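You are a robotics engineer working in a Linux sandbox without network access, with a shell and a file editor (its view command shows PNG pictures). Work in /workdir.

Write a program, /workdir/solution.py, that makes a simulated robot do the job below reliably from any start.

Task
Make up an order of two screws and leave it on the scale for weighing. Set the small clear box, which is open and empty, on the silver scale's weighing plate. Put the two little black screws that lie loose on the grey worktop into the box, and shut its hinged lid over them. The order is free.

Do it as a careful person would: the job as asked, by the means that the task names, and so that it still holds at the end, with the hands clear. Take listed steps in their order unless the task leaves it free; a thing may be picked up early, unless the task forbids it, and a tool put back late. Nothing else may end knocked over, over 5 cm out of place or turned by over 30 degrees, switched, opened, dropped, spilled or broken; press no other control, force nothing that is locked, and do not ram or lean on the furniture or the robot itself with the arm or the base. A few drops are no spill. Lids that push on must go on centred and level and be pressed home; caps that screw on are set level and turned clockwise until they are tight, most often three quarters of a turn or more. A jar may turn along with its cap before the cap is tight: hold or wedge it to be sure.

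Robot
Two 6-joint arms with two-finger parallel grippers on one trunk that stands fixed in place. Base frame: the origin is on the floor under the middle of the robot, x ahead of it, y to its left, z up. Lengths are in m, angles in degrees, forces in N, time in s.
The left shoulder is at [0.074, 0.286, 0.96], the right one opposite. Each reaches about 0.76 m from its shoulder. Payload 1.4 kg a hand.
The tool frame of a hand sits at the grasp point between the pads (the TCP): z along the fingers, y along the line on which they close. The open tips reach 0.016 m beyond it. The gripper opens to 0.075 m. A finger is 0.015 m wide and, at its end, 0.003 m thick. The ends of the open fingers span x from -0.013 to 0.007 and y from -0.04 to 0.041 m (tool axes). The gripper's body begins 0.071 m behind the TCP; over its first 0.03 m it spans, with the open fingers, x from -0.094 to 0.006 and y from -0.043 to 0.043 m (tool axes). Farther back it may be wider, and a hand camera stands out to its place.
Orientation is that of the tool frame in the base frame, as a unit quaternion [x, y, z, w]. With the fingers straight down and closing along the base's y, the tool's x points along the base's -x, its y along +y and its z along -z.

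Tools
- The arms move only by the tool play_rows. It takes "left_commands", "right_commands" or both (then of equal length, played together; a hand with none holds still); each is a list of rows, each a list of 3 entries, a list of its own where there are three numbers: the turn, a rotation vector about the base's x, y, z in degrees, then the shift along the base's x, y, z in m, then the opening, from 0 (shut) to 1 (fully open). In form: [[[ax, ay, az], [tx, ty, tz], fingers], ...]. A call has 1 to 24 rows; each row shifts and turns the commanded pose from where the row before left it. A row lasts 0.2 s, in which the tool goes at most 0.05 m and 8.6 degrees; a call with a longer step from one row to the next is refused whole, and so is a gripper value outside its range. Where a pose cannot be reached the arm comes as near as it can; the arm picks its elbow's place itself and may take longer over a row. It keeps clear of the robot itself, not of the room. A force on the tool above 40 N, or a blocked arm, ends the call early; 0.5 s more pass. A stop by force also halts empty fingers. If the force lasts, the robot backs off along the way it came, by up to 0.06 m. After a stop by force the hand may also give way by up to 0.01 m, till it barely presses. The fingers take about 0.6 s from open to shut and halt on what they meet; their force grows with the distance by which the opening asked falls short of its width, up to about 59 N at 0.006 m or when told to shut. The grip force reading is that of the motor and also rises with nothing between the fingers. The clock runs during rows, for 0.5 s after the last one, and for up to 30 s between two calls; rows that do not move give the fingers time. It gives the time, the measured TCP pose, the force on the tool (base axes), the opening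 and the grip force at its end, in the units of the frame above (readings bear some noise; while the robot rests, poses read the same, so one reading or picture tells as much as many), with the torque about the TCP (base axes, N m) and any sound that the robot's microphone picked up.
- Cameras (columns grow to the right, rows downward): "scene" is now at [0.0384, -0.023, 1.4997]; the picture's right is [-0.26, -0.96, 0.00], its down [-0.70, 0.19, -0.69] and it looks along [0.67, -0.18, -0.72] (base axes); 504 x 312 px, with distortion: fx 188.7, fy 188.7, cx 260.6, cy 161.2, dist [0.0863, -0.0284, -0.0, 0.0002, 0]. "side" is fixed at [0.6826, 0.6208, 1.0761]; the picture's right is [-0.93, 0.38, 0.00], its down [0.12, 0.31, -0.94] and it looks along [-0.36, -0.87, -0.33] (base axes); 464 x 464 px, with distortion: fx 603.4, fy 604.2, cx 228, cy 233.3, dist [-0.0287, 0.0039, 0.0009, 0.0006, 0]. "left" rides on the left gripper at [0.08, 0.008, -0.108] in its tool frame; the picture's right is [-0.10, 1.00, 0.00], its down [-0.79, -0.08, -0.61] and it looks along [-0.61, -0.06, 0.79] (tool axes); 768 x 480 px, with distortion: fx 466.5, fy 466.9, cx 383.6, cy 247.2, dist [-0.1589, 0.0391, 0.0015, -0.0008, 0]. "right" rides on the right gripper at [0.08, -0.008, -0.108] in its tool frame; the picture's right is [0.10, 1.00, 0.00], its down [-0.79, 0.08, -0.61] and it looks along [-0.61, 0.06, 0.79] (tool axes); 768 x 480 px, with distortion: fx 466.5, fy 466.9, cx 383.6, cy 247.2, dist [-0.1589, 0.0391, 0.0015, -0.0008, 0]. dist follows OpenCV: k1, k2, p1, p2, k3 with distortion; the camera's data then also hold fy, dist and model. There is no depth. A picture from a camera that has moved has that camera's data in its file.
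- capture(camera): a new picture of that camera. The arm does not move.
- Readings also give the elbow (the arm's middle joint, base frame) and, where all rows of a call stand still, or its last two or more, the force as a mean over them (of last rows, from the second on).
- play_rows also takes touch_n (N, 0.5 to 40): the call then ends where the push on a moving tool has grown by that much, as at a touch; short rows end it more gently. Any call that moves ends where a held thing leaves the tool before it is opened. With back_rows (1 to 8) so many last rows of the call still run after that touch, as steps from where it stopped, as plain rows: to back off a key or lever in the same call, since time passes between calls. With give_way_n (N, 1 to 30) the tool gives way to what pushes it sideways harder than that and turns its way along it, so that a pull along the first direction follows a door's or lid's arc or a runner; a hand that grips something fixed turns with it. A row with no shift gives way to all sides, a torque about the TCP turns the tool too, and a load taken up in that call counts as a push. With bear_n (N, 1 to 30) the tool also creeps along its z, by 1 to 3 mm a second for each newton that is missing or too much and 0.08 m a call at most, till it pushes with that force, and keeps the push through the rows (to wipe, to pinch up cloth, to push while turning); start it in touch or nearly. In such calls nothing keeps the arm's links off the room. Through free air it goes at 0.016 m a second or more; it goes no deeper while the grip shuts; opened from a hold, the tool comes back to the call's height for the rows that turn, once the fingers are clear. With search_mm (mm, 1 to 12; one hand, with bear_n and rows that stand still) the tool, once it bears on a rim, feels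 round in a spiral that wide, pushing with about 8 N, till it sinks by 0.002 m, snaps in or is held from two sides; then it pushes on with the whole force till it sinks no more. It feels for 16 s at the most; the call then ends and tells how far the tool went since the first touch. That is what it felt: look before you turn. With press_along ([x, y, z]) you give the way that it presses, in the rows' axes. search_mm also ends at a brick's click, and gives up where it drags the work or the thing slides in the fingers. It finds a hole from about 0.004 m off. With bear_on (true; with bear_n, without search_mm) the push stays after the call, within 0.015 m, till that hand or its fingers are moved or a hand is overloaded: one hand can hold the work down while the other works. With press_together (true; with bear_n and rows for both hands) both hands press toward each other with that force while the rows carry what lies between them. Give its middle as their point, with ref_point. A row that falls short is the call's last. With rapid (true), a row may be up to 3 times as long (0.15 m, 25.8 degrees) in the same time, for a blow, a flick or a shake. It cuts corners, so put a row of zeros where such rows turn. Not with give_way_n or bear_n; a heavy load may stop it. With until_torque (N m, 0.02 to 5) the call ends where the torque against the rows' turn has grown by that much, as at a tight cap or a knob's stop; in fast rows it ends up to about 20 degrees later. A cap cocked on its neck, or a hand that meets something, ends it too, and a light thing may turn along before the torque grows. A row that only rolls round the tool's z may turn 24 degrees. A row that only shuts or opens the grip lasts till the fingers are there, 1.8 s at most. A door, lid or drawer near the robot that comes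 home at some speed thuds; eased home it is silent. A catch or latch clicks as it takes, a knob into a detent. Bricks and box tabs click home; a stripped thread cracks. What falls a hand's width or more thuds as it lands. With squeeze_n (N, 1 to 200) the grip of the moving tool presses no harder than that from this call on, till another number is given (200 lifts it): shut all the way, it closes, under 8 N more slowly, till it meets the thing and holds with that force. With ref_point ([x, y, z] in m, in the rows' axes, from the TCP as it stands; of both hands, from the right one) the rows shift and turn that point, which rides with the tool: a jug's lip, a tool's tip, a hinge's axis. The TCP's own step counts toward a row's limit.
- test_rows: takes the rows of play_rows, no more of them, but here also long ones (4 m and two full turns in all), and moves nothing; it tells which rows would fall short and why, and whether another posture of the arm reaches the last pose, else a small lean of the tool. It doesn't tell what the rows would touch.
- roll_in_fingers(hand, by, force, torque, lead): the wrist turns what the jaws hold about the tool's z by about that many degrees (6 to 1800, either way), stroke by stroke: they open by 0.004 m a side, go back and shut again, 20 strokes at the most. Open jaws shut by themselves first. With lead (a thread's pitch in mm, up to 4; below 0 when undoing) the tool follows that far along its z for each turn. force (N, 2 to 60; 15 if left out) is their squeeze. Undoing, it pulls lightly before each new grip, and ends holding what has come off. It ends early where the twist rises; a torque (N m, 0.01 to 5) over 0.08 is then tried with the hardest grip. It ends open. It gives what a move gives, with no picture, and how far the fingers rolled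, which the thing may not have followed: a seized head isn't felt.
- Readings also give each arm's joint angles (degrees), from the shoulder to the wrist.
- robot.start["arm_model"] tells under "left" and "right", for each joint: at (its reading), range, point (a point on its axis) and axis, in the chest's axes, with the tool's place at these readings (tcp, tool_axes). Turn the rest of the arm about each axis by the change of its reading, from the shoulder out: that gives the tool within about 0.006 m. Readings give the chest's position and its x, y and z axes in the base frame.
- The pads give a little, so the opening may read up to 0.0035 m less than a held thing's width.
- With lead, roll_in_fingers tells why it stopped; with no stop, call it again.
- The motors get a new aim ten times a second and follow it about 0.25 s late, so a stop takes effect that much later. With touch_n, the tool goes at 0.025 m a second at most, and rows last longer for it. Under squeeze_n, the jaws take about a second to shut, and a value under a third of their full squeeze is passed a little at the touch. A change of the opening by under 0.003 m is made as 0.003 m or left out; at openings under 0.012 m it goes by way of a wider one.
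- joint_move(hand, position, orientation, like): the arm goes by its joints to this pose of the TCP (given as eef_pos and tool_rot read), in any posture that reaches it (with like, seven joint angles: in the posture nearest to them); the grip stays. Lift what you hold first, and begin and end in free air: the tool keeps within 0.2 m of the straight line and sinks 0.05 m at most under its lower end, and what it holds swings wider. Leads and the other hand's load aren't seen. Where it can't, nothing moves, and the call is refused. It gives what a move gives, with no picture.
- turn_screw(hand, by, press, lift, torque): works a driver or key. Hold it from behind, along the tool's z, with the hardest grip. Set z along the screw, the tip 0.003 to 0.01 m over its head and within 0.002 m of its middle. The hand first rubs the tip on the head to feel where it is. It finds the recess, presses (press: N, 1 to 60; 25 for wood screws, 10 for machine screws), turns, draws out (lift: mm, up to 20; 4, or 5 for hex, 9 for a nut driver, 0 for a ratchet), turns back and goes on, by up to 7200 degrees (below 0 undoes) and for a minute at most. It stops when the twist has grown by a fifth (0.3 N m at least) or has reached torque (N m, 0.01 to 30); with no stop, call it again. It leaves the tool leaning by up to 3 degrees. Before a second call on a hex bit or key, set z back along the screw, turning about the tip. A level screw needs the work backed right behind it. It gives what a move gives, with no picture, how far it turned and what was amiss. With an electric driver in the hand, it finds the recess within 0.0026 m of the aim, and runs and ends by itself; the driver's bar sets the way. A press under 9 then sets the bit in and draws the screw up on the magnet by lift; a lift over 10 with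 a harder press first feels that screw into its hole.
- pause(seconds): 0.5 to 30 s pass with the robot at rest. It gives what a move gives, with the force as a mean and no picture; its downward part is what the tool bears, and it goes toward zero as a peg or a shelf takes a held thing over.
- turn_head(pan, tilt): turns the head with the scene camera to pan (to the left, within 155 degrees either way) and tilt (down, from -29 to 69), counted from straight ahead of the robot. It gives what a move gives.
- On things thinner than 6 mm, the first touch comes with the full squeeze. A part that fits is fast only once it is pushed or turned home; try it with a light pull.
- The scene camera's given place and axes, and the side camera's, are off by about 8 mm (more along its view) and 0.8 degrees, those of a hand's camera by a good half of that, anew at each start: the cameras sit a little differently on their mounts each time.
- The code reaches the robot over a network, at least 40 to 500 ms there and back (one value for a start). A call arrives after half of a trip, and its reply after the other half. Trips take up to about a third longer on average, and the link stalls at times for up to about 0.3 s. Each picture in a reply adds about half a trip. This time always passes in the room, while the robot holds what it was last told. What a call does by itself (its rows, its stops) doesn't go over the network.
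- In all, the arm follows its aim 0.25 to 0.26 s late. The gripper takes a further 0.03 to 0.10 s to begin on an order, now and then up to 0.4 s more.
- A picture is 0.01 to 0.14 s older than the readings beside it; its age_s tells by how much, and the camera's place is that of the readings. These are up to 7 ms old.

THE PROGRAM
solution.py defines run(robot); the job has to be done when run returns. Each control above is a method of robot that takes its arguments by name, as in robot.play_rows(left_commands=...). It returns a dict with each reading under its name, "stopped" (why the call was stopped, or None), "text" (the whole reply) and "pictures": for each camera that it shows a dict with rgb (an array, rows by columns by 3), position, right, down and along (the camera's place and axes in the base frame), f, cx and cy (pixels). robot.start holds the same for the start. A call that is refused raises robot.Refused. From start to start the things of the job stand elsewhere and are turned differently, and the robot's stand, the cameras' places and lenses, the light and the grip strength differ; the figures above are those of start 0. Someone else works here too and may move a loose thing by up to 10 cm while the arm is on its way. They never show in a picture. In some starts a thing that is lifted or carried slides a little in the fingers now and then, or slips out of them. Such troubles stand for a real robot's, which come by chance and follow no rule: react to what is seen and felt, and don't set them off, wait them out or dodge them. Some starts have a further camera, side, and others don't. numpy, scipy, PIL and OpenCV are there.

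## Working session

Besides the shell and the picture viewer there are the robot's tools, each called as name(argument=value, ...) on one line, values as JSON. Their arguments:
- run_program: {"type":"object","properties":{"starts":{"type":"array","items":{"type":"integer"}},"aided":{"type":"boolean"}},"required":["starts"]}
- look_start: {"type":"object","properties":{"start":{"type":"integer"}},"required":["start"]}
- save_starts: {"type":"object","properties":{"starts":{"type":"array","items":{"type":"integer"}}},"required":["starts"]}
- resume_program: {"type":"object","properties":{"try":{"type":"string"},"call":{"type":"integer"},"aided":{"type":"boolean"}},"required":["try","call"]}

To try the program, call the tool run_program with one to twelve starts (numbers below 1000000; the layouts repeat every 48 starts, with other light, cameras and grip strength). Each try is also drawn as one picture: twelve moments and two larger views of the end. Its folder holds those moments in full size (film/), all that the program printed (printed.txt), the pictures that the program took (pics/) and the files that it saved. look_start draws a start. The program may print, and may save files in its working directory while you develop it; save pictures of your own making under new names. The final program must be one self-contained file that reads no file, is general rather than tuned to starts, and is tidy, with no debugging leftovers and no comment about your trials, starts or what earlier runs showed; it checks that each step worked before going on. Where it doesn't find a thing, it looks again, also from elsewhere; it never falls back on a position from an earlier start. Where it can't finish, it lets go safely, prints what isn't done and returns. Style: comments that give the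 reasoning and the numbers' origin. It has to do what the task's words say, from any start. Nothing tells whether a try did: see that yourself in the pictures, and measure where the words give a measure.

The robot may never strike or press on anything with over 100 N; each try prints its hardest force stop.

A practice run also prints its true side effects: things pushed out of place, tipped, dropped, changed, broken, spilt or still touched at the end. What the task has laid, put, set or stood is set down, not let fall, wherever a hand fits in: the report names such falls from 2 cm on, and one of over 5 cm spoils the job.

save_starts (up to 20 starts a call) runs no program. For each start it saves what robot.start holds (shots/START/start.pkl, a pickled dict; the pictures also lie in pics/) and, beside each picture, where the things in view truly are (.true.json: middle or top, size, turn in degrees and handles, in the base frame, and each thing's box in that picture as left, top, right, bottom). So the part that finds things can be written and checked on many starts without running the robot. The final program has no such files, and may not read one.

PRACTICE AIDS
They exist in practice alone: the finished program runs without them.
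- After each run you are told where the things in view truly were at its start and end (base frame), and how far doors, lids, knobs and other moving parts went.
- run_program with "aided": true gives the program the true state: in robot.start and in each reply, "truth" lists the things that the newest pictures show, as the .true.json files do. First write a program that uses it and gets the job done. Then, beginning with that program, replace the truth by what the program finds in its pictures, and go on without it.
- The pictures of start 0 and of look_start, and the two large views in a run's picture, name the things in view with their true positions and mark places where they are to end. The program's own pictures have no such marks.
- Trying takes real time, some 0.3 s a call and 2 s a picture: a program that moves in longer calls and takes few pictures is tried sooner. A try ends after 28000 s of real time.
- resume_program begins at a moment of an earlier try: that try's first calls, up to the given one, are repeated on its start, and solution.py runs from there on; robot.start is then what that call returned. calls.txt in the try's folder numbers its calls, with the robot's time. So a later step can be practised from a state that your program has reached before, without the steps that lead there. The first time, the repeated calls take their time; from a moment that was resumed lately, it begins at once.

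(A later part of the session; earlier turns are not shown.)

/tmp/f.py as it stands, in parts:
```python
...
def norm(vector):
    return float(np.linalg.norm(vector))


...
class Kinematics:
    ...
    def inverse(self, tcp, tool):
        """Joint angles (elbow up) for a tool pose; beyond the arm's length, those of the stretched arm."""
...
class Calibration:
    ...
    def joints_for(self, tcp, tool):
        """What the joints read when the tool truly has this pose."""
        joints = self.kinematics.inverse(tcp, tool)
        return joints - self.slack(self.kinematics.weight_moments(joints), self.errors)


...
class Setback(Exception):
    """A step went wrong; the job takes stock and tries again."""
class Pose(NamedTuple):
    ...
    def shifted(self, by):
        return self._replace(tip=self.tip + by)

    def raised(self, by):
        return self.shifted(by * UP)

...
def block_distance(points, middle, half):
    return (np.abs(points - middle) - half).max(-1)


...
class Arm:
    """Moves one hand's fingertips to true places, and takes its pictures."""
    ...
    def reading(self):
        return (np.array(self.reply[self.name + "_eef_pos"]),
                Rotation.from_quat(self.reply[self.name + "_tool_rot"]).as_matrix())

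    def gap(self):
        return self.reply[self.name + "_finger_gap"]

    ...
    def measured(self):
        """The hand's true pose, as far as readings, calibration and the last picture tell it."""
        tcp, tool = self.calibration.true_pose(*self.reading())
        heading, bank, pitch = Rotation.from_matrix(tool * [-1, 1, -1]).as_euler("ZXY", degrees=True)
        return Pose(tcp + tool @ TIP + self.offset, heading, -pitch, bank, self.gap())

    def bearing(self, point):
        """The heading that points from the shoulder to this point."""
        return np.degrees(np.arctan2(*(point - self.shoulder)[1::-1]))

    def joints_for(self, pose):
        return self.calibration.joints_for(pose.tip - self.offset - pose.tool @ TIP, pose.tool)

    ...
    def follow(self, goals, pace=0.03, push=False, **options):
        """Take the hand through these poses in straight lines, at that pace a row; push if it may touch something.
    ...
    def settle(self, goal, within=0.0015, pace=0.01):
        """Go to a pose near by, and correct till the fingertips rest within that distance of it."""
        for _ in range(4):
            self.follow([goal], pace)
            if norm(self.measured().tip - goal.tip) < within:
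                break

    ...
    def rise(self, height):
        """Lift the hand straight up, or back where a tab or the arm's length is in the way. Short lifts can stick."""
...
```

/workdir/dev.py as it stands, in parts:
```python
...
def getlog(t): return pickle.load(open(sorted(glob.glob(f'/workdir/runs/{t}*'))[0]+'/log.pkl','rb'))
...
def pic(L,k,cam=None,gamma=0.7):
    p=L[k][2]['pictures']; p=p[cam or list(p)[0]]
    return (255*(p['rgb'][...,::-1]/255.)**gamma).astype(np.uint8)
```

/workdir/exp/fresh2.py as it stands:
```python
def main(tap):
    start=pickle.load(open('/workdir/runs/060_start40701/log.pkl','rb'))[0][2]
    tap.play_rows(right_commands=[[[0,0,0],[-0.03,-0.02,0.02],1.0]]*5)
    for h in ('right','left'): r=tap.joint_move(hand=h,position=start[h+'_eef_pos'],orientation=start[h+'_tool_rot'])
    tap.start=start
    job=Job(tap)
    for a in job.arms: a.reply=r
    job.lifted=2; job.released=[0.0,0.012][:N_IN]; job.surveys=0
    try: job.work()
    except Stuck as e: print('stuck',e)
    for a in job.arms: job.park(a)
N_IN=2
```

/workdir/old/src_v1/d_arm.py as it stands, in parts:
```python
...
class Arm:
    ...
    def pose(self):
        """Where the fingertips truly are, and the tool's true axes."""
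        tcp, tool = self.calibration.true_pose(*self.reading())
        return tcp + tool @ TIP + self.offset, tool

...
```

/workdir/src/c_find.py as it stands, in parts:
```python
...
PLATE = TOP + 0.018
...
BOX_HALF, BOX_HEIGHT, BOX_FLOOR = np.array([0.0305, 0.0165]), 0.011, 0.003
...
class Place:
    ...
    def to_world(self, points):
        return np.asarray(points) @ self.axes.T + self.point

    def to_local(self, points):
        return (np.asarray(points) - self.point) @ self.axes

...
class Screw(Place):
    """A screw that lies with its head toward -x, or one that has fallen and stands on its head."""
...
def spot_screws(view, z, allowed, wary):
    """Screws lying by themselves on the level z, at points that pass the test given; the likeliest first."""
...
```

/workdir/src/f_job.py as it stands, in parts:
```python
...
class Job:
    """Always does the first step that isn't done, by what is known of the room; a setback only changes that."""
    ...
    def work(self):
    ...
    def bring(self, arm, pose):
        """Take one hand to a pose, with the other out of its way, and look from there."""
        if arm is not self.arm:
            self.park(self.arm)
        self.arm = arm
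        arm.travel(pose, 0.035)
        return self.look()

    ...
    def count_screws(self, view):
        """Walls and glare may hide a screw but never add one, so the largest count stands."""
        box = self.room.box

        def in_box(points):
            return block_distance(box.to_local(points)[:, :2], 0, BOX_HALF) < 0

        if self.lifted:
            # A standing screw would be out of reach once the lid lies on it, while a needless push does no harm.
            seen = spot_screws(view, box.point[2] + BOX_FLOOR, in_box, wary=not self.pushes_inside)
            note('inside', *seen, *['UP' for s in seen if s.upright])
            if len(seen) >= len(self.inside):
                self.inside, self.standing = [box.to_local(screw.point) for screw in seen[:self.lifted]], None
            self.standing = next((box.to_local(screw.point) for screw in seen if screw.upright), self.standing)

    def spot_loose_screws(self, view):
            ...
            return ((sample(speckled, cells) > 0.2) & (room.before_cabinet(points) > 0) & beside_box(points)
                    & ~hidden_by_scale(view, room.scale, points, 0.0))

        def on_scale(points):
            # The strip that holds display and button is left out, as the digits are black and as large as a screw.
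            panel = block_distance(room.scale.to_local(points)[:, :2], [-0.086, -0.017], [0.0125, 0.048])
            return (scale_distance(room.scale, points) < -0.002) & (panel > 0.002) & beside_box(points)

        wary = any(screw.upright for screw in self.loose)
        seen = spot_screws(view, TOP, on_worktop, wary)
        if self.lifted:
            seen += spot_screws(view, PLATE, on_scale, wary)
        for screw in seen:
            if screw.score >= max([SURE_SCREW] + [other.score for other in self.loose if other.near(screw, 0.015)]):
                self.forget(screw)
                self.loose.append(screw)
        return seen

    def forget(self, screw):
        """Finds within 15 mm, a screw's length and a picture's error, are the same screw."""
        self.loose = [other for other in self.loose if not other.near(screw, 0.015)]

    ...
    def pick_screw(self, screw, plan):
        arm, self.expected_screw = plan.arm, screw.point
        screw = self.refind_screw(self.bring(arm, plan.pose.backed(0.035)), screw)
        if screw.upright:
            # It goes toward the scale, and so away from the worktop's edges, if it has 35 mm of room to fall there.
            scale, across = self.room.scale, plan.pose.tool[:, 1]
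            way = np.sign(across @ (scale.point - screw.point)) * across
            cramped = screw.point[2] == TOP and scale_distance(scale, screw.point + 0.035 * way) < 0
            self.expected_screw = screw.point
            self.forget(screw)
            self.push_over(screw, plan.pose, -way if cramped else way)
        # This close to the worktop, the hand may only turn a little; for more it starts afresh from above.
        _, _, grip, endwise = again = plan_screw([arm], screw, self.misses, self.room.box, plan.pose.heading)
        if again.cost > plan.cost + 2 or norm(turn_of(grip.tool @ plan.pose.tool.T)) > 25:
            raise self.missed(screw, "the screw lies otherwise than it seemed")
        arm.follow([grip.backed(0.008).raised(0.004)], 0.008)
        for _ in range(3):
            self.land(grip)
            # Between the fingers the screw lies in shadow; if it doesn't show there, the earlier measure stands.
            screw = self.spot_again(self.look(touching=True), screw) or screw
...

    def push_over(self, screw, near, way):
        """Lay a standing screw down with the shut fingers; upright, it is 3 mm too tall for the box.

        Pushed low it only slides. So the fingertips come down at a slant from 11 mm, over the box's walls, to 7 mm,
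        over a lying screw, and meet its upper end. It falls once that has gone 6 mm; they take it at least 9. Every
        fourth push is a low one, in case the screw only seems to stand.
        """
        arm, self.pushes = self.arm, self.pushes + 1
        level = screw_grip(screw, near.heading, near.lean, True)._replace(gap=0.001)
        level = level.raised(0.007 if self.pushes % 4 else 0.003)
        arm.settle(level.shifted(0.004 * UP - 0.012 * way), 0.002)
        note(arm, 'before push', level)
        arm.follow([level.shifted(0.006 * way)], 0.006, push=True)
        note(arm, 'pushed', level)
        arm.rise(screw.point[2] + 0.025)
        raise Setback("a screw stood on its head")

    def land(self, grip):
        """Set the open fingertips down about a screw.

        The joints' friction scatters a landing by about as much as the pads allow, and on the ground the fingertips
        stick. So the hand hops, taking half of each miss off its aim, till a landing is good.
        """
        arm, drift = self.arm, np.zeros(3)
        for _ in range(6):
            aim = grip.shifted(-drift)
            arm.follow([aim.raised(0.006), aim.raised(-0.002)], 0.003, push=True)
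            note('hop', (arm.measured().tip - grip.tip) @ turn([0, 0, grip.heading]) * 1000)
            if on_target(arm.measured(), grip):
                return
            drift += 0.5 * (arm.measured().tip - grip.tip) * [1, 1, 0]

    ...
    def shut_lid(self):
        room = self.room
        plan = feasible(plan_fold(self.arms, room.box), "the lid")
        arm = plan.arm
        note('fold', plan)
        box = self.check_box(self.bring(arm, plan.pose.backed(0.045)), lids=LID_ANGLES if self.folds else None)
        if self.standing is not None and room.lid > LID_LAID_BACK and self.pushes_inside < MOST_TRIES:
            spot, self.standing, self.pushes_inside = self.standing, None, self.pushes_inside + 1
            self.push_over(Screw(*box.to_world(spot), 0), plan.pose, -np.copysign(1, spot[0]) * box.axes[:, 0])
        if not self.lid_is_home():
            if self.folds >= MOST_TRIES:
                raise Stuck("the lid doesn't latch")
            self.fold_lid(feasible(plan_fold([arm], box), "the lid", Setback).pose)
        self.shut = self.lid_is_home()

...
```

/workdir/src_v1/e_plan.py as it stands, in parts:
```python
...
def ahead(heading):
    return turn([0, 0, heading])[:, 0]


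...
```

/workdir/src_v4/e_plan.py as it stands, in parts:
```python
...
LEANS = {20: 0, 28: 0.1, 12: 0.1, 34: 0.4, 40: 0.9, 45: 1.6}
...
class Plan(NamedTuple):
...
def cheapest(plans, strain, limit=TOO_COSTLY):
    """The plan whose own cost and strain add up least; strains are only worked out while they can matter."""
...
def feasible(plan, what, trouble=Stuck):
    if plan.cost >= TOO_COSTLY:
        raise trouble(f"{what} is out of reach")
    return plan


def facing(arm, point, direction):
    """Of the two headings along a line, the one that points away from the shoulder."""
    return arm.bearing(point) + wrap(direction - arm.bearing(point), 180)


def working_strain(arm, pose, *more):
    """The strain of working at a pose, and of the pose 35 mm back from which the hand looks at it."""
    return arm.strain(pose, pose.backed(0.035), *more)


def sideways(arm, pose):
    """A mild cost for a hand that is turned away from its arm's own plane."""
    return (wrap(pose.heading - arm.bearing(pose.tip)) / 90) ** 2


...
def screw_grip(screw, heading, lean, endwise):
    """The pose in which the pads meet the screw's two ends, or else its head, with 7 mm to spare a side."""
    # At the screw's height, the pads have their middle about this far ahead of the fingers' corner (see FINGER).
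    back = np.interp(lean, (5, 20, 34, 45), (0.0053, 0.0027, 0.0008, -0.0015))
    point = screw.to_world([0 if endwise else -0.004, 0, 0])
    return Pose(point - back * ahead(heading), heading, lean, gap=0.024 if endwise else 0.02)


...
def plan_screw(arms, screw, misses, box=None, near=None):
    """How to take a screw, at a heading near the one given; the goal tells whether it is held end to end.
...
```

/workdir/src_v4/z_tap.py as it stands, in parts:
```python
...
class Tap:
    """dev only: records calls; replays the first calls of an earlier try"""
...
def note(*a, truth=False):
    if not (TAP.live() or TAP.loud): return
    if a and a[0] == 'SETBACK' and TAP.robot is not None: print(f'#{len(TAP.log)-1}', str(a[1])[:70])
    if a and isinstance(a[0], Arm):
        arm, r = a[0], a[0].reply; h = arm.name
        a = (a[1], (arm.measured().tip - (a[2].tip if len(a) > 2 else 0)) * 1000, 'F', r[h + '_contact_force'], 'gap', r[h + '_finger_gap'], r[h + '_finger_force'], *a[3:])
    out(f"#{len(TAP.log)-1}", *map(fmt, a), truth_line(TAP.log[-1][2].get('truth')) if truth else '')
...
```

View /tmp/m1.png

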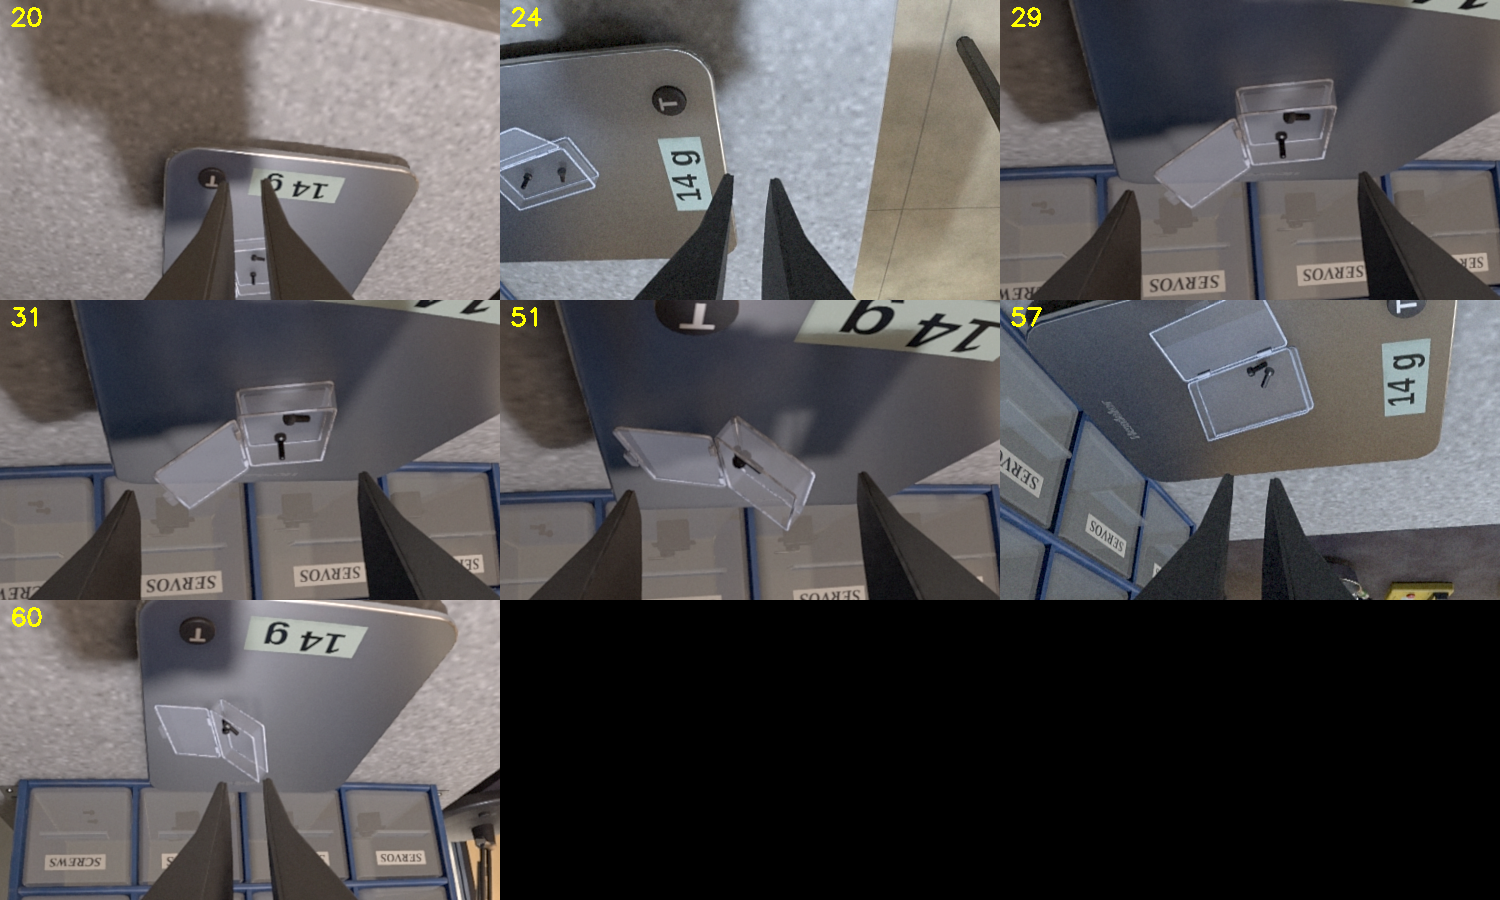

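```bash
cd /workdir && cat > t53.py <<'E'
from dev import *
import sys
L=getlog(sys.argv[1]); start=getlog('060_start40701')[0][2]
tap=Tap(None,L,len(L)-1); tap.play_rows(); tap.joint_move(); r=tap.joint_move(); tap.start=start
job=Job(tap)
for a in job.arms: a.reply=r
job.lifted=2; job.released=[0.0,0.012]
p=Arm.play; lo,hi=int(sys.argv[2]),int(sys.argv[3]); B=[None]
def play(self,rows,**o):
    p(self,rows,**o); k=len(tap.log)-1
    if k>hi: raise EOFError
    B[0]=job.room.box or B[0]
    if k>=lo: print(k,len(rows),'want',B[0].to_local(self.pose.tip)*1000,'is',B[0].to_local(self.measured().tip)*1000,'gap',self.gap(),self.reply[self.name+'_contact_force'],'elbow',self.kinematics.inverse(*self.reading())[2].round(),self.joints_for(self.pose)[2].round(),self.reply.get('heard'))
Arm.play=play
try: job.work()
except (EOFError,AssertionError,Stuck) as e: print('end',len(tap.log),repr(e))
E
python3 t53.py 061 27 50
```

```text
28 25 want [33.82 15.5  31.82] is [31.78 15.31 32.64] gap 0.075 [4.2, -1.5, 0.5] elbow 55.0 56.0 None
30 1 want [33.82 15.5  31.82] is [31.28 16.37 34.26] gap 0.075 [0.5, -0.4, -0.2] elbow 56.0 56.0 None
32 23 want [-25.32   2.39  14.  ] is [-5.7  -1.16 13.16] gap 0.0 [1.3, -1.2, 0.8] elbow 17.0 15.0 None
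34 3 want [-25.32   2.39  14.  ] is [-3.84  1.68  5.55] gap 0.0 [2.3, -2.9, -1.4] elbow 14.0 15.0 None
35 3 want [-25.32   2.39  14.  ] is [ 2.13 -0.44  2.54] gap 0.0 [5.9, -2.8, -2.7] elbow 17.0 15.0 None
36 4 want [-25.32   2.39  14.  ] is [-5.61  1.53 19.22] gap 0.0 [-4.0, 2.5, 0.0] elbow 17.0 15.0 None
37 3 want [-7.32  2.39 10.  ] is [-1.48  1.35  6.91] gap 0.0 [3.3, -0.1, -0.4] elbow 19.0 15.0 None
38 6 want [ 1.51  1.23 28.  ] is [ 6.77  0.7  12.93] gap 0.0 [-9.1, 6.3, 0.5] elbow 23.0 20.0 None
40 2 want [ 1.51  1.23 28.  ] is [-2.25  0.9  34.71] gap 0.0 [-3.3, 3.0, 1.8] elbow 17.0 20.0 None
41 2 want [ 1.51  1.23 28.  ] is [-1.05  1.17 40.32] gap 0.0 [1.4, -0.5, 0.1] elbow 14.0 20.0 None
42 4 want [ 1.51  1.23 28.  ] is [ 6.97  1.42 15.59] gap 0.0 [5.8, -3.9, -2.0] elbow 16.0 20.0 None
44 1 want [ 1.51  1.23 28.  ] is [ 3.84  1.01 22.63] gap 0.0 [-4.3, 3.1, 0.6] elbow 16.0 20.0 None
45 1 want [ 1.51  1.23 28.  ] is [ 3.24  0.5  24.8 ] gap 0.0121 [-3.2, 2.8, 0.6] elbow 17.0 20.0 None
46 7 want [ 6.24  0.38 40.  ] is [12.18  0.72 23.11] gap 0.0121 [-2.2, 0.7, 0.3] elbow 17.0 20.0 None
48 2 want [ 6.24  0.38 40.  ] is [ 7.04 -0.59 36.75] gap 0.0121 [6.0, -3.2, -2.1] elbow 21.0 20.0 None
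49 16 want [33.82 15.5  31.82] is [36.56 13.76 23.31] gap 0.0744 [4.2, -1.6, -1.0] elbow 55.0 55.0 None
end 53 EOFError()
```

```bash
cd /workdir && python3 - <<'E'
def sub(f,a,b):
    s=open(f).read(); assert s.count(a)==1,(f,a,s.count(a)); open(f,'w').write(s.replace(a,b))
j='src/f_job.py'
open('src/e_plan.py','a').write('''

def ways_to_fall(arms, scale, box, screw):
    """The cost of each direction in which a loose standing screw may be pushed over.

    It then lies about 15 mm on, where it should be easy to take; the nearer to the scale, the safer from the edges.
    """
    costs = {}
    for direction in range(0, 360, 45):
        fallen = Screw(*screw.point + 0.015 * ahead(direction), direction)
        costs[direction] = plan_screw(arms, fallen, 0, box).cost + 100 * norm(fallen.point - scale.point)
    return {direction: cost - min(costs.values()) for direction, cost in costs.items()}


def plan_push(arms, screw, ways):
    """Sweep the shut fingers from 12 mm before a standing screw to 6 mm past it (the goal), in one of these ways."""
    plans = []
    for arm, (lean, cost), askew, direction in product(arms, LEANS.items(), (-30, 0, 30), ways):
        pose = screw_grip(screw, arm.bearing(screw.point) + askew, lean, True)._replace(gap=0.002)
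        start, end = (pose.shifted(by * ahead(direction)) for by in (-0.012, 0.006))
        plans.append(Plan(cost + ways[direction] + sideways(arm, pose), arm, start, end))
    return cheapest(plans, lambda plan, _: working_strain(plan.arm, plan.pose, plan.goal))
''')
s=open(j).read()
a=s.index('            # It goes toward the scale, and so'); b=s.index('        # This close to the worktop, the hand may only')
s=s[:a]+'''            self.expected_screw = screw.point
            self.forget(screw)
            self.push_over(screw, ways_to_fall(self.arms, self.room.scale, self.room.box, screw))
'''+s[b:]
a=s.index('    def push_over('); b=s.index('    def land(')
s=s[:a]+'''    def push_over(self, screw, ways):
        """Lay a standing screw down; upright, it is 3 mm too tall for the box.

        Pushed low it only slides. So the fingertips come down at a slant from 11 mm, over the box's walls, to 7 mm,
        over a lying screw, and meet its upper end. It falls once that has gone 6 mm; they take it at least 9. Every
        fourth push is a low one, in case the screw only seems to stand.
        """
        self.pushes += 1
        height = 0.007 if self.pushes % 4 else 0.003
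        _, arm, start, end = plan = feasible(plan_push(self.arms, screw, ways), "a standing screw", Setback)
        note('push', plan, {k: round(v, 1) for k, v in ways.items()})
        self.arm.rise(PLATE + 0.05)  # so that the fingers shut well above the lid
        self.bring(arm, start.raised(0.035))
        arm.settle(start.raised(height + 0.004), 0.002)
        note(arm, 'before push', start)
        arm.follow([end.raised(height)], 0.006, push=True)
        note(arm, 'pushed', end)
        arm.rise(PLATE + 0.04)
        raise Setback("a screw stood on its head")

'''+s[b:]
open(j,'w').write(s)
sub(j,'''            self.push_over(Screw(*box.to_world(spot), 0), plan.pose, -np.copysign(1, spot[0]) * box.axes[:, 0])
''','''            self.push_over(Screw(*box.to_world(spot), 0), {box.yaw + 180 * (spot[0] > 0): 0})  # toward the middle
''')
E
python3 build.py exp/fresh2.py
```

```text
(no output)
```

resume_program(try="059_start40701", call=199)

```text
start 40701: the program ran to its end; ended at 717 s after 192 calls; force stops 0; side effects: none; picture: runs/062_start40701/film.png
truly, at the start (base frame, m): clear screw box middle [0.534, -0.24, 0.785], turned 32.0 degrees; kitchen scale pan top [0.636, -0.057, 0.798], turned -135.0 degrees; motor screw middle [0.369, -0.122, 0.783], turned 6.0 degrees; screw box top [0.534, -0.24, 0.784], turned 32.0 degrees; motor screw middle [0.707, 0.19, 0.783], turned 55.0 degrees; screw box lid middle [0.517, -0.212, 0.8], turned to 150.0 degrees (shut 0.0, open 150.0); kitchen scale tare button middle [0.524, -0.022, 0.799], slid to -0.0 (shut 0.0, open 0.002); kitchen scale middle [0.624, -0.044, 0.789], turned -135.0 degrees
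truly, at the end (base frame, m): clear screw box middle [0.602, -0.05, 0.803], turned 143.0 degrees; kitchen scale pan top [0.637, -0.056, 0.798], turned -135.0 degrees; motor screw middle [0.605, -0.056, 0.807], turned -132.0 degrees; screw box top [0.602, -0.05, 0.802], turned 143.0 degrees; motor screw middle [0.593, -0.033, 0.805], turned 13.0 degrees; screw box lid middle [0.602, -0.05, 0.815], turned to 14.9 degrees (shut 0.0, open 150.0); top right parts cabinet drawer middle [0.657, -0.283, 1.015], slid to 0.0 (shut 0.0, open 0.125); middle right parts cabinet drawer middle [0.657, -0.283, 0.917], slid to 0.0 (shut 0.0, open 0.125); motor screw middle [0.638, -0.264, 0.795], turned -115.0 degrees; kitchen scale tare button middle [0.525, -0.021, 0.799], slid to -0.0 (shut 0.0, open 0.002); bottom right parts cabinet drawer middle [0.657, -0.283, 0.82], slid to 0.0 (shut 0.0, open 0.125); motor screw middle [0.656, -0.282, 0.795], turned -115.0 degrees
truly, parts that move: screw box lid turns from 0 (shut) to 150 (open) degrees: 150 at the start, 13.9 to 150 on the way, 14.9 at the end; kitchen scale tare button slides from 0 (shut) to 2 (open) mm: -0 at the start, -0 to -0 on the way, -0 at the end; top drawer slides from 0 (shut) to 365 (open) mm: 0 at the start, 0 to 0 on the way, 0 at the end; bottom third parts cabinet drawer slides from 0 (shut) to 125 (open) mm: 0 at the start, 0 to 0 on the way, 0 at the end; middle third parts cabinet drawer slides from 0 (shut) to 125 (open) mm: 0 at the start, 0 to 0 on the way, 0 at the end; bottom second parts cabinet drawer slides from 0 (shut) to 125 (open) mm: 0 at the start, 0 to 0 on the way, 0 at the end; bottom right parts cabinet drawer slides from 0 (shut) to 125 (open) mm: 0 at the start, 0 to 0 on the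 way, 0 at the end; middle second parts cabinet drawer slides from 0 (shut) to 125 (open) mm: 0 at the start, 0 to 0 on the way, 0 at the end
#32 a screw stood on its head
#50 stopped in row 3 (left hand): the held thing left the tool; the comman
#55 the box isn't where it was
#95 a screw stood on its head
#114 a screw stood on its head
#131 stopped in row 1 (left hand): the held thing left the tool; the comman
#147 stopped in row 3 (left hand): the held thing left the tool; the comman
#170 stuck
stuck the lid doesn't latch
```

```bash
cd /workdir && cut -c1-200 runs/062_start40701/notes.txt | grep -v spot_box | awk -F'[# ]' '$2<132'; cat > sheet.py <<'E'
from dev import *
import sys
L=getlog(sys.argv[1]); ks=[k for k,(n,_,r) in enumerate(L) if n=='capture' and int(sys.argv[2])<=k<=int(sys.argv[3])][:16]
ims=[np.ascontiguousarray(pic(L,k)[:260,184:584]) for k in ks]
for im,k in zip(ims,ks): cv2.putText(im,str(k),(10,25),0,0.8,(0,255,255),2)
while len(ims)%4: ims.append(ims[0]*0)
cv2.imwrite('/tmp/m1.png',np.vstack([np.hstack(ims[i:i+4]) for i in range(0,len(ims),4)]))
E
python3 sheet.py 062 22 120
```

```text
#18 [744, 655, 854, 727, 336, 934] scale (0.6333,-0.0570,-46.3; 0.50) cab (0.4066,-0.4361,-46.9; 69.50) box (0.6243,-0.0681,149.1; 0.45) scr 
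#21 look l 106 [-0.7  0.2  0.8] 
#21 box (0.6252,-0.0680,149.3; 0.69) 150.0 
#21 inside (0.6341,-0.0762,0.0; 0.91) (0.6179,-0.0586,45.0; 0.73) UP 
#21 fold <4.6 left [616. -80. 798.] h-31 l45 b0 > 
#23 look l 103 [-0.8 -0.1  0.9] 
#23 box (0.6251,-0.0679,149.3; 0.69) 150.0 
#23 inside (0.6345,-0.0763,0.0; 0.91) (0.6178,-0.0589,60.0; 0.73) UP 
#23 push <0.9 right [645. -82. 801.] h21 l40 b0 [630. -73. 801.] h21 l40 b0> {np.float64(149.32901896533826): 0} 
#28 look r 76 [-0.3 -0.1  0.3] 
#30 before push [-0.6  0.5 10.7] F [12.6, 5.3, -1.0] gap 0.0028 0.1 
#31 pushed [-1.8  0.8  5.6] F [7.8, 4.5, -0.7] gap 0.0028 0.0 
#32 SETBACK a screw stood on its head 
#33 fold <4.5 left [615. -80. 798.] h-31 l45 b0 > 
#37 look l 72 [-1.   0.2  1.1] 
#37 box (0.6253,-0.0674,148.7; 0.69) 150.0 
#37 inside (0.6188,-0.0586,70.0; 0.73) 
#43 down [ 3.1 -2.4 12.4] F [1.2, -0.9, 0.3] gap 0.075 0.1 
#45 upright [ 2.6 -2.2 12.4] F [-4.3, 2.6, 0.5] gap 0.0391 0.1 
#47 fold 0.062 [ 2.  -1.1  5.4] F [-2.3, 0.8, 2.9] gap 0.0598 0.1 
#48 fold 0.052 [ 2.9 -3.   6.6] F [9.6, -5.6, 0.2] gap 0.0508 0.1 
#49 fold 0.044 [ 1.8 -4.   5.9] F [-11.6, 4.6, 2.2] gap 0.044 0.1 
#50 !! stopped in row 3 (left hand): the held thing left the tool; the commanded pose is now the measured one
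#50 SETBACK stopped in row 3 (left hand): the held thing left the tool; the commanded pose is now the measured one 
#52 fold <6.0 left [609. -91. 798.] h-31 l45 b0 > 
#55 look l 72 [-1.5 -0.5  0.7] 
#55 box (0.6342,-0.0644,147.2; 0.32) 120 
#55 SETBACK the box isn't where it was 
#60 look r 232 [-0.9  0.1  0.4] 
#60 stand (0.6204,-0.0638,150.0; 0.00) carry <1.8 right [610. -42. 804.] h57 l40 b0 0.0018> 
#62 look r 126 [-0.6  0.8  0.2] 
#62 box (0.6378,-0.0561,150.6; 0.55) 150.0 
#62 inside 
#67 look r 84 [-0.4 -1.  -0.1] 
#67 box (0.6371,-0.0566,146.9; 0.54) 150.0 
#67 inside 
#71 down [1.9 0.6 0.8] F [5.0, 2.2, -1.5] gap 0.0198 0.1 
#72 shut [1.4 0.5 0.9] F [7.4, 2.6, 0.0] gap 0.0015 56.7 
#75 look r 92 [-1.4  0.3 -0.2] 
#75 over pan [-1.4  4.  12.4] F [8.9, 4.4, -0.9] gap 0.0015 57.2 
#76 down [ 0.7  1.1 -1.5] F [-2.4, -0.9, 4.0] gap 0.0015 57.4 
#80 look r 161 [-1.2 -0.3 -0.2] 
#80 box (0.6197,-0.0647,152.8; 0.68) 150.0 
#80 inside (0.6223,-0.0764,0.0; 0.79) (0.6111,-0.0527,15.0; 0.77) (0.6223,-0.0762,0.0; 0.74) UP UP 
#80 fold <3.1 left [611. -78. 798.] h-27 l45 b0 > 
#84 look l 91 [-0.8  0.2  1.4] 
#84 box (0.6203,-0.0645,150.1; 0.64) 140 
#84 inside (0.6237,-0.0792,0.0; 0.93) (0.6091,-0.0579,45.0; 0.81) UP 
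#84 push <0.7 right [633. -85. 801.] h21 l34 b0 [618. -77. 801.] h21 l34 b0> {np.float64(150.12586066057463): 0} 
#91 look r 139 [0.7 0.  0.9] 
#93 before push [ 0.2  0.2 10.4] F [8.4, 2.7, 0.2] gap 0.0012 0.1 
#94 pushed [ 1.8  0.4 10.5] F [9.4, 3.6, -0.5] gap 0.0012 0.0 
#95 SETBACK a screw stood on its head 
#96 fold <2.9 left [611. -77. 798.] h-30 l45 b0 > 
#100 look l 69 [-1.   0.2  1.2] 
#100 box (0.6161,-0.0613,150.4; 0.61) 150 
#100 inside (0.6183,-0.0754,0.0; 0.94) (0.6035,-0.0546,35.0; 0.72) UP 
#100 push <0.4 right [628. -82. 801.] h22 l34 b0 [612. -73. 801.] h22 l34 b0> {np.float64(150.3741687545119): 0} 
#107 look r 140 [-0.1 -0.6  0.8] 
#112 before push [ 0.4 -1.8 11.5] F [5.1, 2.6, -1.2] gap 0.0025 0.1 
#113 pushed [ 3.3 -1.7 10.7] F [6.8, 3.0, 0.0] gap 0.0025 0.1 
#114 SETBACK a screw stood on its head 
#115 fold <2.1 left [607. -74. 798.] h-30 l45 b0 > 
#119 look l 72 [-0.5 -0.2  2.3] 
#119 box (0.6114,-0.0580,148.7; 0.66) 90 
#119 inside (0.6131,-0.0719,0.0; 0.95) UP 
#122 down [ 0.7 -1.9  2.4] F [-2.7, 1.2, 1.1] gap 0.075 0.0 
#124 fold 0.062 [2.  0.  3.4] F [-4.9, 2.8, 2.5] gap 0.0629 0.1 
#125 fold 0.052 [ 1.9 -1.3  3. ] F [-10.7, 4.5, 2.0] gap 0.0508 0.0 
#126 fold 0.044 [ 1.3 -1.3  3.2] F [-6.6, 2.3, 2.7] gap 0.045 0.1 
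#127 fold 0.036 [ 1.  -1.2  3.4] F [-9.2, 3.0, 2.3] gap 0.0357 0.0 
#128 fold 0.028 [ 0.3 -2.7  5.4] F [3.1, -1.9, 2.9] gap 0.0301 2.8 
#129 fold 0.022 [ 1.5 -2.2  6.2] F [-10.7, 3.9, 1.2] gap 0.0301 2.5 
#130 fold 0.017 [ 2.5 -2.5  7.7] F [-5.6, 2.7, 2.5] gap 0.0301 2.1 
#131 !! stopped in row 1 (left hand): the held thing left the tool; the commanded pose is now the measured one
#131 SETBACK stopped in row 1 (left hand): the held thing left the tool; the commanded pose is now the measured one 
```

View /tmp/m1.png

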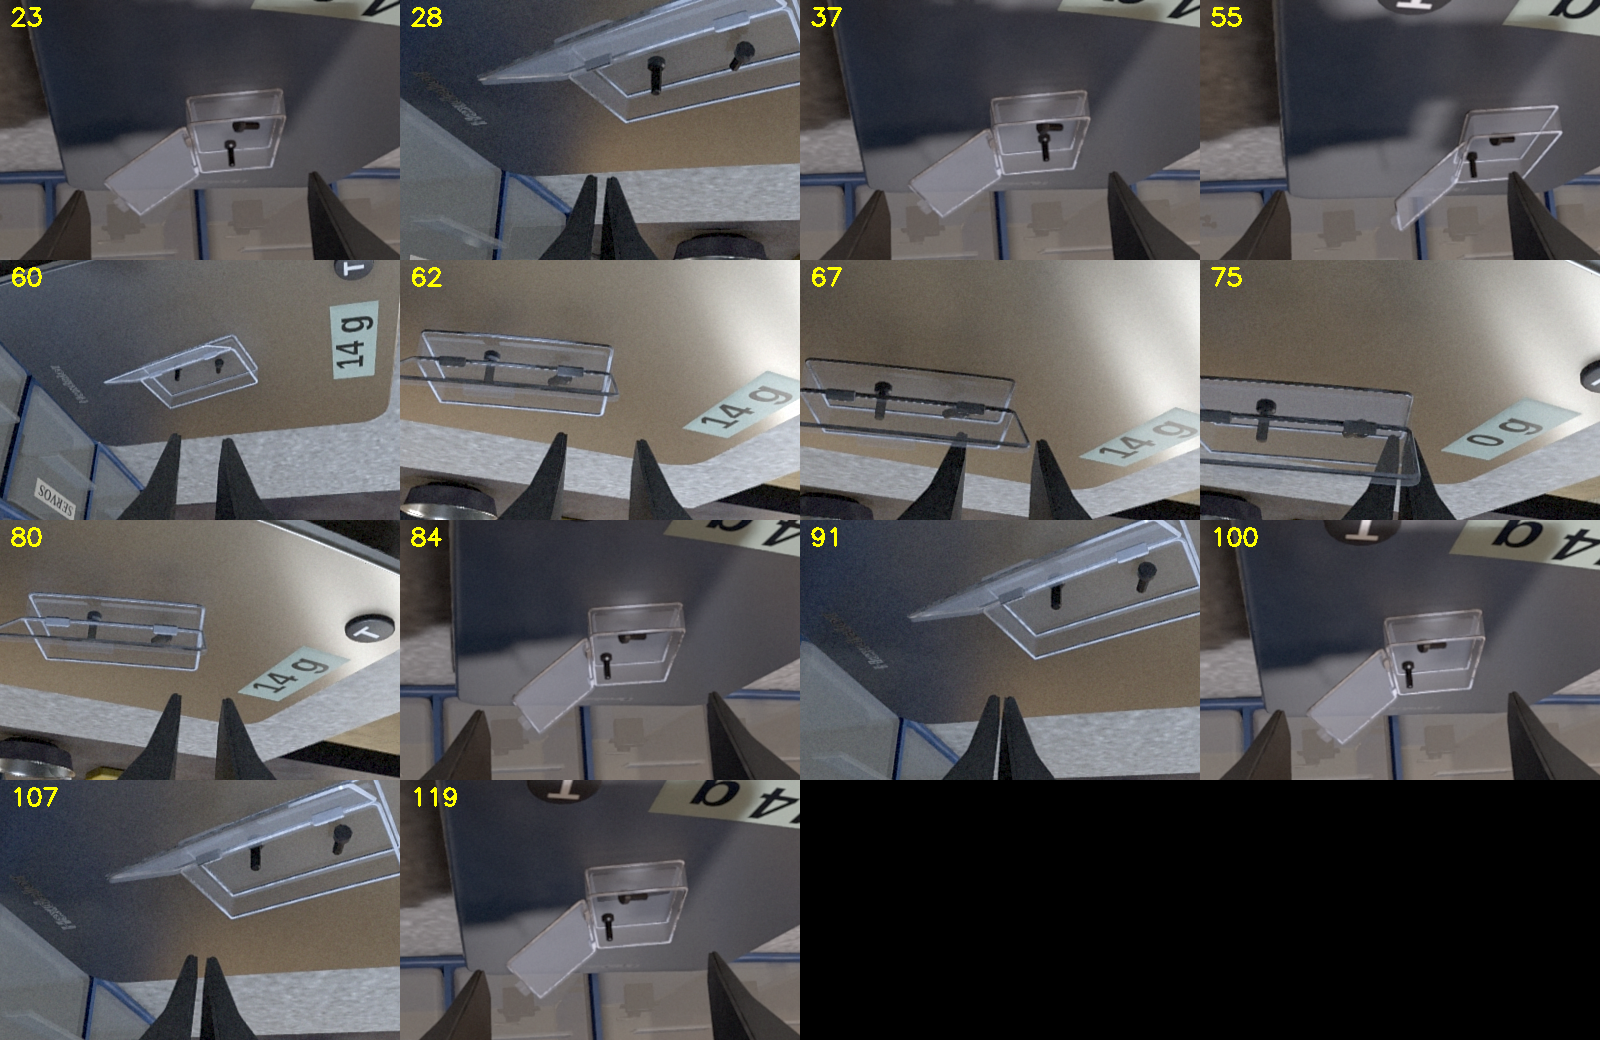

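```bash
cd /workdir && python3 - <<'E'
def sub(f,a,b):
    s=open(f).read(); assert s.count(a)==1,(f,a,s.count(a)); open(f,'w').write(s.replace(a,b))
j='src/f_job.py'; e='src/e_plan.py'
s=open(e).read(); s=s[:s.index('def ways_to_fall(')]+'''def ways_to_fall(arms, scale, box, screw):
    """The cost of each direction in which a standing screw may be pushed over. It then lies about 15 mm on.

    In the box, both it and the fingers need room. Elsewhere it should be easy to take, and the nearer to the scale it
    lies, the safer it is from the worktop's edges.
    """
    costs = {}
    for direction in range(0, 360, 20):
        fallen = Screw(*screw.point + 0.015 * ahead(direction), direction)
        if screw.point[2] > PLATE:
            ends = box.to_local([fallen.point, screw.point - 0.011 * ahead(direction)])[:, :2]
            costs[direction] = 500 * max(block_distance(ends, 0, BOX_HALF).max() + 0.008, 0)
        else:
            costs[direction] = plan_screw(arms, fallen, 0, box).cost + 100 * norm(fallen.point - scale.point)
    return {direction: cost - min(costs.values()) for direction, cost in costs.items()}


def plan_push(arms, screw, ways):
    """Sweep the shut fingers sideways, from 10 mm before a standing screw to 6 mm past it (the goal)."""
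    plans = []
    for arm, (lean, cost), direction in product(arms, LEANS.items(), ways):
        pose = screw_grip(screw, facing(arm, screw.point, direction + 90), lean, True)._replace(gap=0.002)
        start, end = (pose.shifted(by * ahead(direction)) for by in (-0.01, 0.006))
        plans.append(Plan(cost + ways[direction] + sideways(arm, pose), arm, start, end))
    return cheapest(plans, lambda plan, _: working_strain(plan.arm, plan.pose, plan.goal))
'''
open(e,'w').write(s)
s=open(j).read()
a=s.index('    def push_over('); b=s.index('    def land(')
s=s[:a]+'''    def push_over(self, screw):
        """Lay a standing screw down; upright, it is 3 mm too tall for the box.

        Pushed low or level it only slides. So the fingers meet it about 6.5 mm up and rise as they go, which lets their
        friction help; it falls once its end has gone 7 mm. Every fourth push stays low, in case it only seems to stand.
        """
        self.pushes += 1
        ways = ways_to_fall(self.arms, self.room.scale, self.room.box, screw)
        _, arm, start, end = plan = feasible(plan_push(self.arms, screw, ways), "a standing screw", Setback)
        note('push', plan, [round(v) for v in ways.values()])
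        self.arm.rise(PLATE + 0.05)  # so that the fingers shut well above the lid
        self.bring(arm, start.raised(0.035))
        arm.settle(start.raised(0.004), 0.0015)
        note(arm, 'before push', start)
        arm.follow([end.raised(0.012 if self.pushes % 4 else 0.003)], 0.006, push=True)
        note(arm, 'pushed', end)
        arm.rise(PLATE + 0.04)
        raise Setback("a screw stood on its head")

'''+s[b:]
open(j,'w').write(s)
sub(j,'self.push_over(screw, ways_to_fall(self.arms, self.room.scale, self.room.box, screw))','self.push_over(screw)')
sub(j,'''            spot, self.standing, self.pushes_inside = self.standing, None, self.pushes_inside + 1
            self.push_over(Screw(*box.to_world(spot), 0), {box.yaw + 180 * (spot[0] > 0): 0})  # toward the middle
''','''            self.pushes_inside += 1
            self.push_over(Screw(*box.to_world(self.standing), 0))
''')
sub(j,'''            # A standing screw would be out of reach once the lid lies on it, while a needless push does no harm.
            seen = spot_screws(view, box.point[2] + BOX_FLOOR, in_box, wary=not self.pushes_inside)
''','''            seen = spot_screws(view, box.point[2] + BOX_FLOOR, in_box, self.standing is not None)
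''')
sub(j,'''        wary = any(screw.upright for screw in self.loose)
''','''        wary = self.lifted > len(self.released) or any(screw.upright for screw in self.loose)  # one has fallen
''')
E
python3 build.py exp/fresh2.py
```

```text
(no output)
```

resume_program(try="059_start40701", call=199)

```text
start 40701: the program ran to its end; ended at 594 s after 112 calls; force stops 0; side effects: none; picture: runs/063_start40701/film.png
truly, at the start (base frame, m): clear screw box middle [0.534, -0.24, 0.785], turned 32.0 degrees; kitchen scale pan top [0.636, -0.057, 0.798], turned -135.0 degrees; motor screw middle [0.369, -0.122, 0.783], turned 6.0 degrees; screw box top [0.534, -0.24, 0.784], turned 32.0 degrees; motor screw middle [0.707, 0.19, 0.783], turned 55.0 degrees; screw box lid middle [0.517, -0.212, 0.8], turned to 150.0 degrees (shut 0.0, open 150.0); kitchen scale tare button middle [0.524, -0.022, 0.799], slid to -0.0 (shut 0.0, open 0.002); kitchen scale middle [0.624, -0.044, 0.789], turned -135.0 degrees
truly, at the end (base frame, m): clear screw box middle [0.609, -0.071, 0.803], turned 149.0 degrees; kitchen scale pan top [0.637, -0.056, 0.798], turned -135.0 degrees; motor screw middle [0.608, -0.065, 0.804], turned 96.0 degrees; screw box top [0.609, -0.071, 0.802], turned 149.0 degrees; motor screw middle [0.601, -0.059, 0.804], turned 12.0 degrees; screw box lid middle [0.609, -0.07, 0.81], turned to -0.0 degrees (shut 0.0, open 150.0); top right parts cabinet drawer middle [0.657, -0.283, 1.015], slid to 0.0 (shut 0.0, open 0.125); middle right parts cabinet drawer middle [0.657, -0.283, 0.917], slid to 0.0 (shut 0.0, open 0.125); motor screw middle [0.638, -0.264, 0.795], turned -115.0 degrees; bottom right parts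 cabinet drawer middle [0.657, -0.283, 0.82], slid to 0.0 (shut 0.0, open 0.125); kitchen scale tare button middle [0.525, -0.021, 0.799], slid to -0.0 (shut 0.0, open 0.002); motor screw middle [0.656, -0.282, 0.795], turned -115.0 degrees; top third parts cabinet drawer middle [0.726, -0.215, 1.015], slid to 0.0 (shut 0.0, open 0.125); middle third parts cabinet drawer middle [0.726, -0.215, 0.917], slid to 0.0 (shut 0.0, open 0.125)
truly, parts that move: screw box lid turns from 0 (shut) to 150 (open) degrees: 150 at the start, 0 to 150 on the way, -0 at the end; kitchen scale tare button slides from 0 (shut) to 2 (open) mm: -0 at the start, -0 to -0 on the way, -0 at the end; top drawer slides from 0 (shut) to 365 (open) mm: 0 at the start, 0 to 0 on the way, 0 at the end; bottom third parts cabinet drawer slides from 0 (shut) to 125 (open) mm: 0 at the start, 0 to 0 on the way, 0 at the end; middle third parts cabinet drawer slides from 0 (shut) to 125 (open) mm: 0 at the start, 0 to 0 on the way, 0 at the end; bottom second parts cabinet drawer slides from 0 (shut) to 125 (open) mm: 0 at the start, 0 to 0 on the way, 0 at the end; bottom right parts cabinet drawer slides from 0 (shut) to 125 (open) mm: 0 at the start, 0 to 0 on the way, 0 at the end; middle second parts cabinet drawer slides from 0 (shut) to 125 (open) mm: 0 at the start, 0 to 0 on the way, 0 at the end
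#39 a screw stood on its head
#53 a screw stood on its head
#71 a screw stood on its head
#88 a screw stood on its head
```

```bash
cd /workdir && cut -c1-200 runs/063_start40701/notes.txt | grep -v "spot_box\| look \|fold" | awk -F'[# ]' '$2>18'; python3 sheet.py 063 26 120
```

```text
#29 box (0.6243,-0.0675,149.2; 0.70) 150.0 
#29 inside (0.6332,-0.0757,0.0; 0.92) (0.6171,-0.0582,50.0; 0.73) UP 
#31 box (0.6245,-0.0675,149.2; 0.69) 150.0 
#31 inside (0.6333,-0.0757,0.0; 0.92) (0.6170,-0.0580,55.0; 0.73) UP 
#31 push <0.9 right [639. -84. 801.] h30 l40 b0 [631. -70. 801.] h30 l40 b0> [1, 1, 2, 3, 2, 1, 0, 0, 0, 1, 3, 4, 5, 4, 3, 1, 2, 2] 
#37 before push [0.2 0.2 3.4] F [-6.6, -3.2, 1.7] gap 0.0028 0.1 
#38 pushed [-2.4 -0.5  9. ] F [5.1, 2.0, -2.0] gap 0.0028 0.2 
#39 SETBACK a screw stood on its head 
#44 box (0.6250,-0.0678,148.2; 0.71) 150.0 
#44 inside (0.6201,-0.0597,-155.0; 0.72) 
#44 push <0.9 right [639. -85. 801.] h30 l40 b0 [631. -71. 801.] h30 l40 b0> [1, 1, 2, 3, 2, 1, 0, 0, 0, 1, 3, 4, 5, 4, 3, 1, 2, 2] 
#51 before push [-0.3  0.3  4.6] F [3.3, 1.1, 0.0] gap 0.0015 0.1 
#52 pushed [-1.7 -1.4  6.9] F [5.1, 2.1, -1.8] gap 0.0015 0.1 
#53 SETBACK a screw stood on its head 
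#59 box (0.6254,-0.0683,148.1; 0.68) 150.0 
#59 inside 
#59 push <0.9 right [639. -85. 801.] h30 l40 b0 [631. -71. 801.] h30 l40 b0> [1, 1, 2, 3, 2, 1, 0, 0, 0, 1, 3, 4, 5, 4, 3, 1, 2, 2] 
#69 before push [-0.1 -0.6  3.5] F [-7.2, -3.3, 0.4] gap 0.0012 0.2 
#70 pushed [-0.4 -1.  13.5] F [11.8, 5.1, -2.3] gap 0.0012 0.0 
#71 SETBACK a screw stood on its head 
#76 box (0.6252,-0.0680,148.0; 0.70) 150.0 
#76 inside 
#76 push <0.9 right [639. -85. 801.] h30 l40 b0 [631. -71. 801.] h30 l40 b0> [1, 1, 2, 3, 2, 1, 0, 0, 0, 1, 3, 4, 5, 4, 3, 1, 2, 2] 
#86 before push [-0.  -0.6  3.4] F [-4.2, -2.0, 1.0] gap 0.0025 0.1 
#87 pushed [0.6 0.4 4. ] F [8.2, 3.7, -0.9] gap 0.0025 0.1 
#88 SETBACK a screw stood on its head 
#93 box (0.6257,-0.0689,147.0; 0.69) 150.0 
#93 inside 
#96 down [ 0.6 -1.1  2.5] F [-9.5, 6.4, 1.1] gap 0.075 0.0 
#98 upright [ 2.6 -2.4  2.3] F [-1.1, 0.2, 1.8] gap 0.0391 0.1 
#104 !!  heard: click
#110 box (0.6157,-0.0850,145.7; 0.57) 0 
#110 inside 
```

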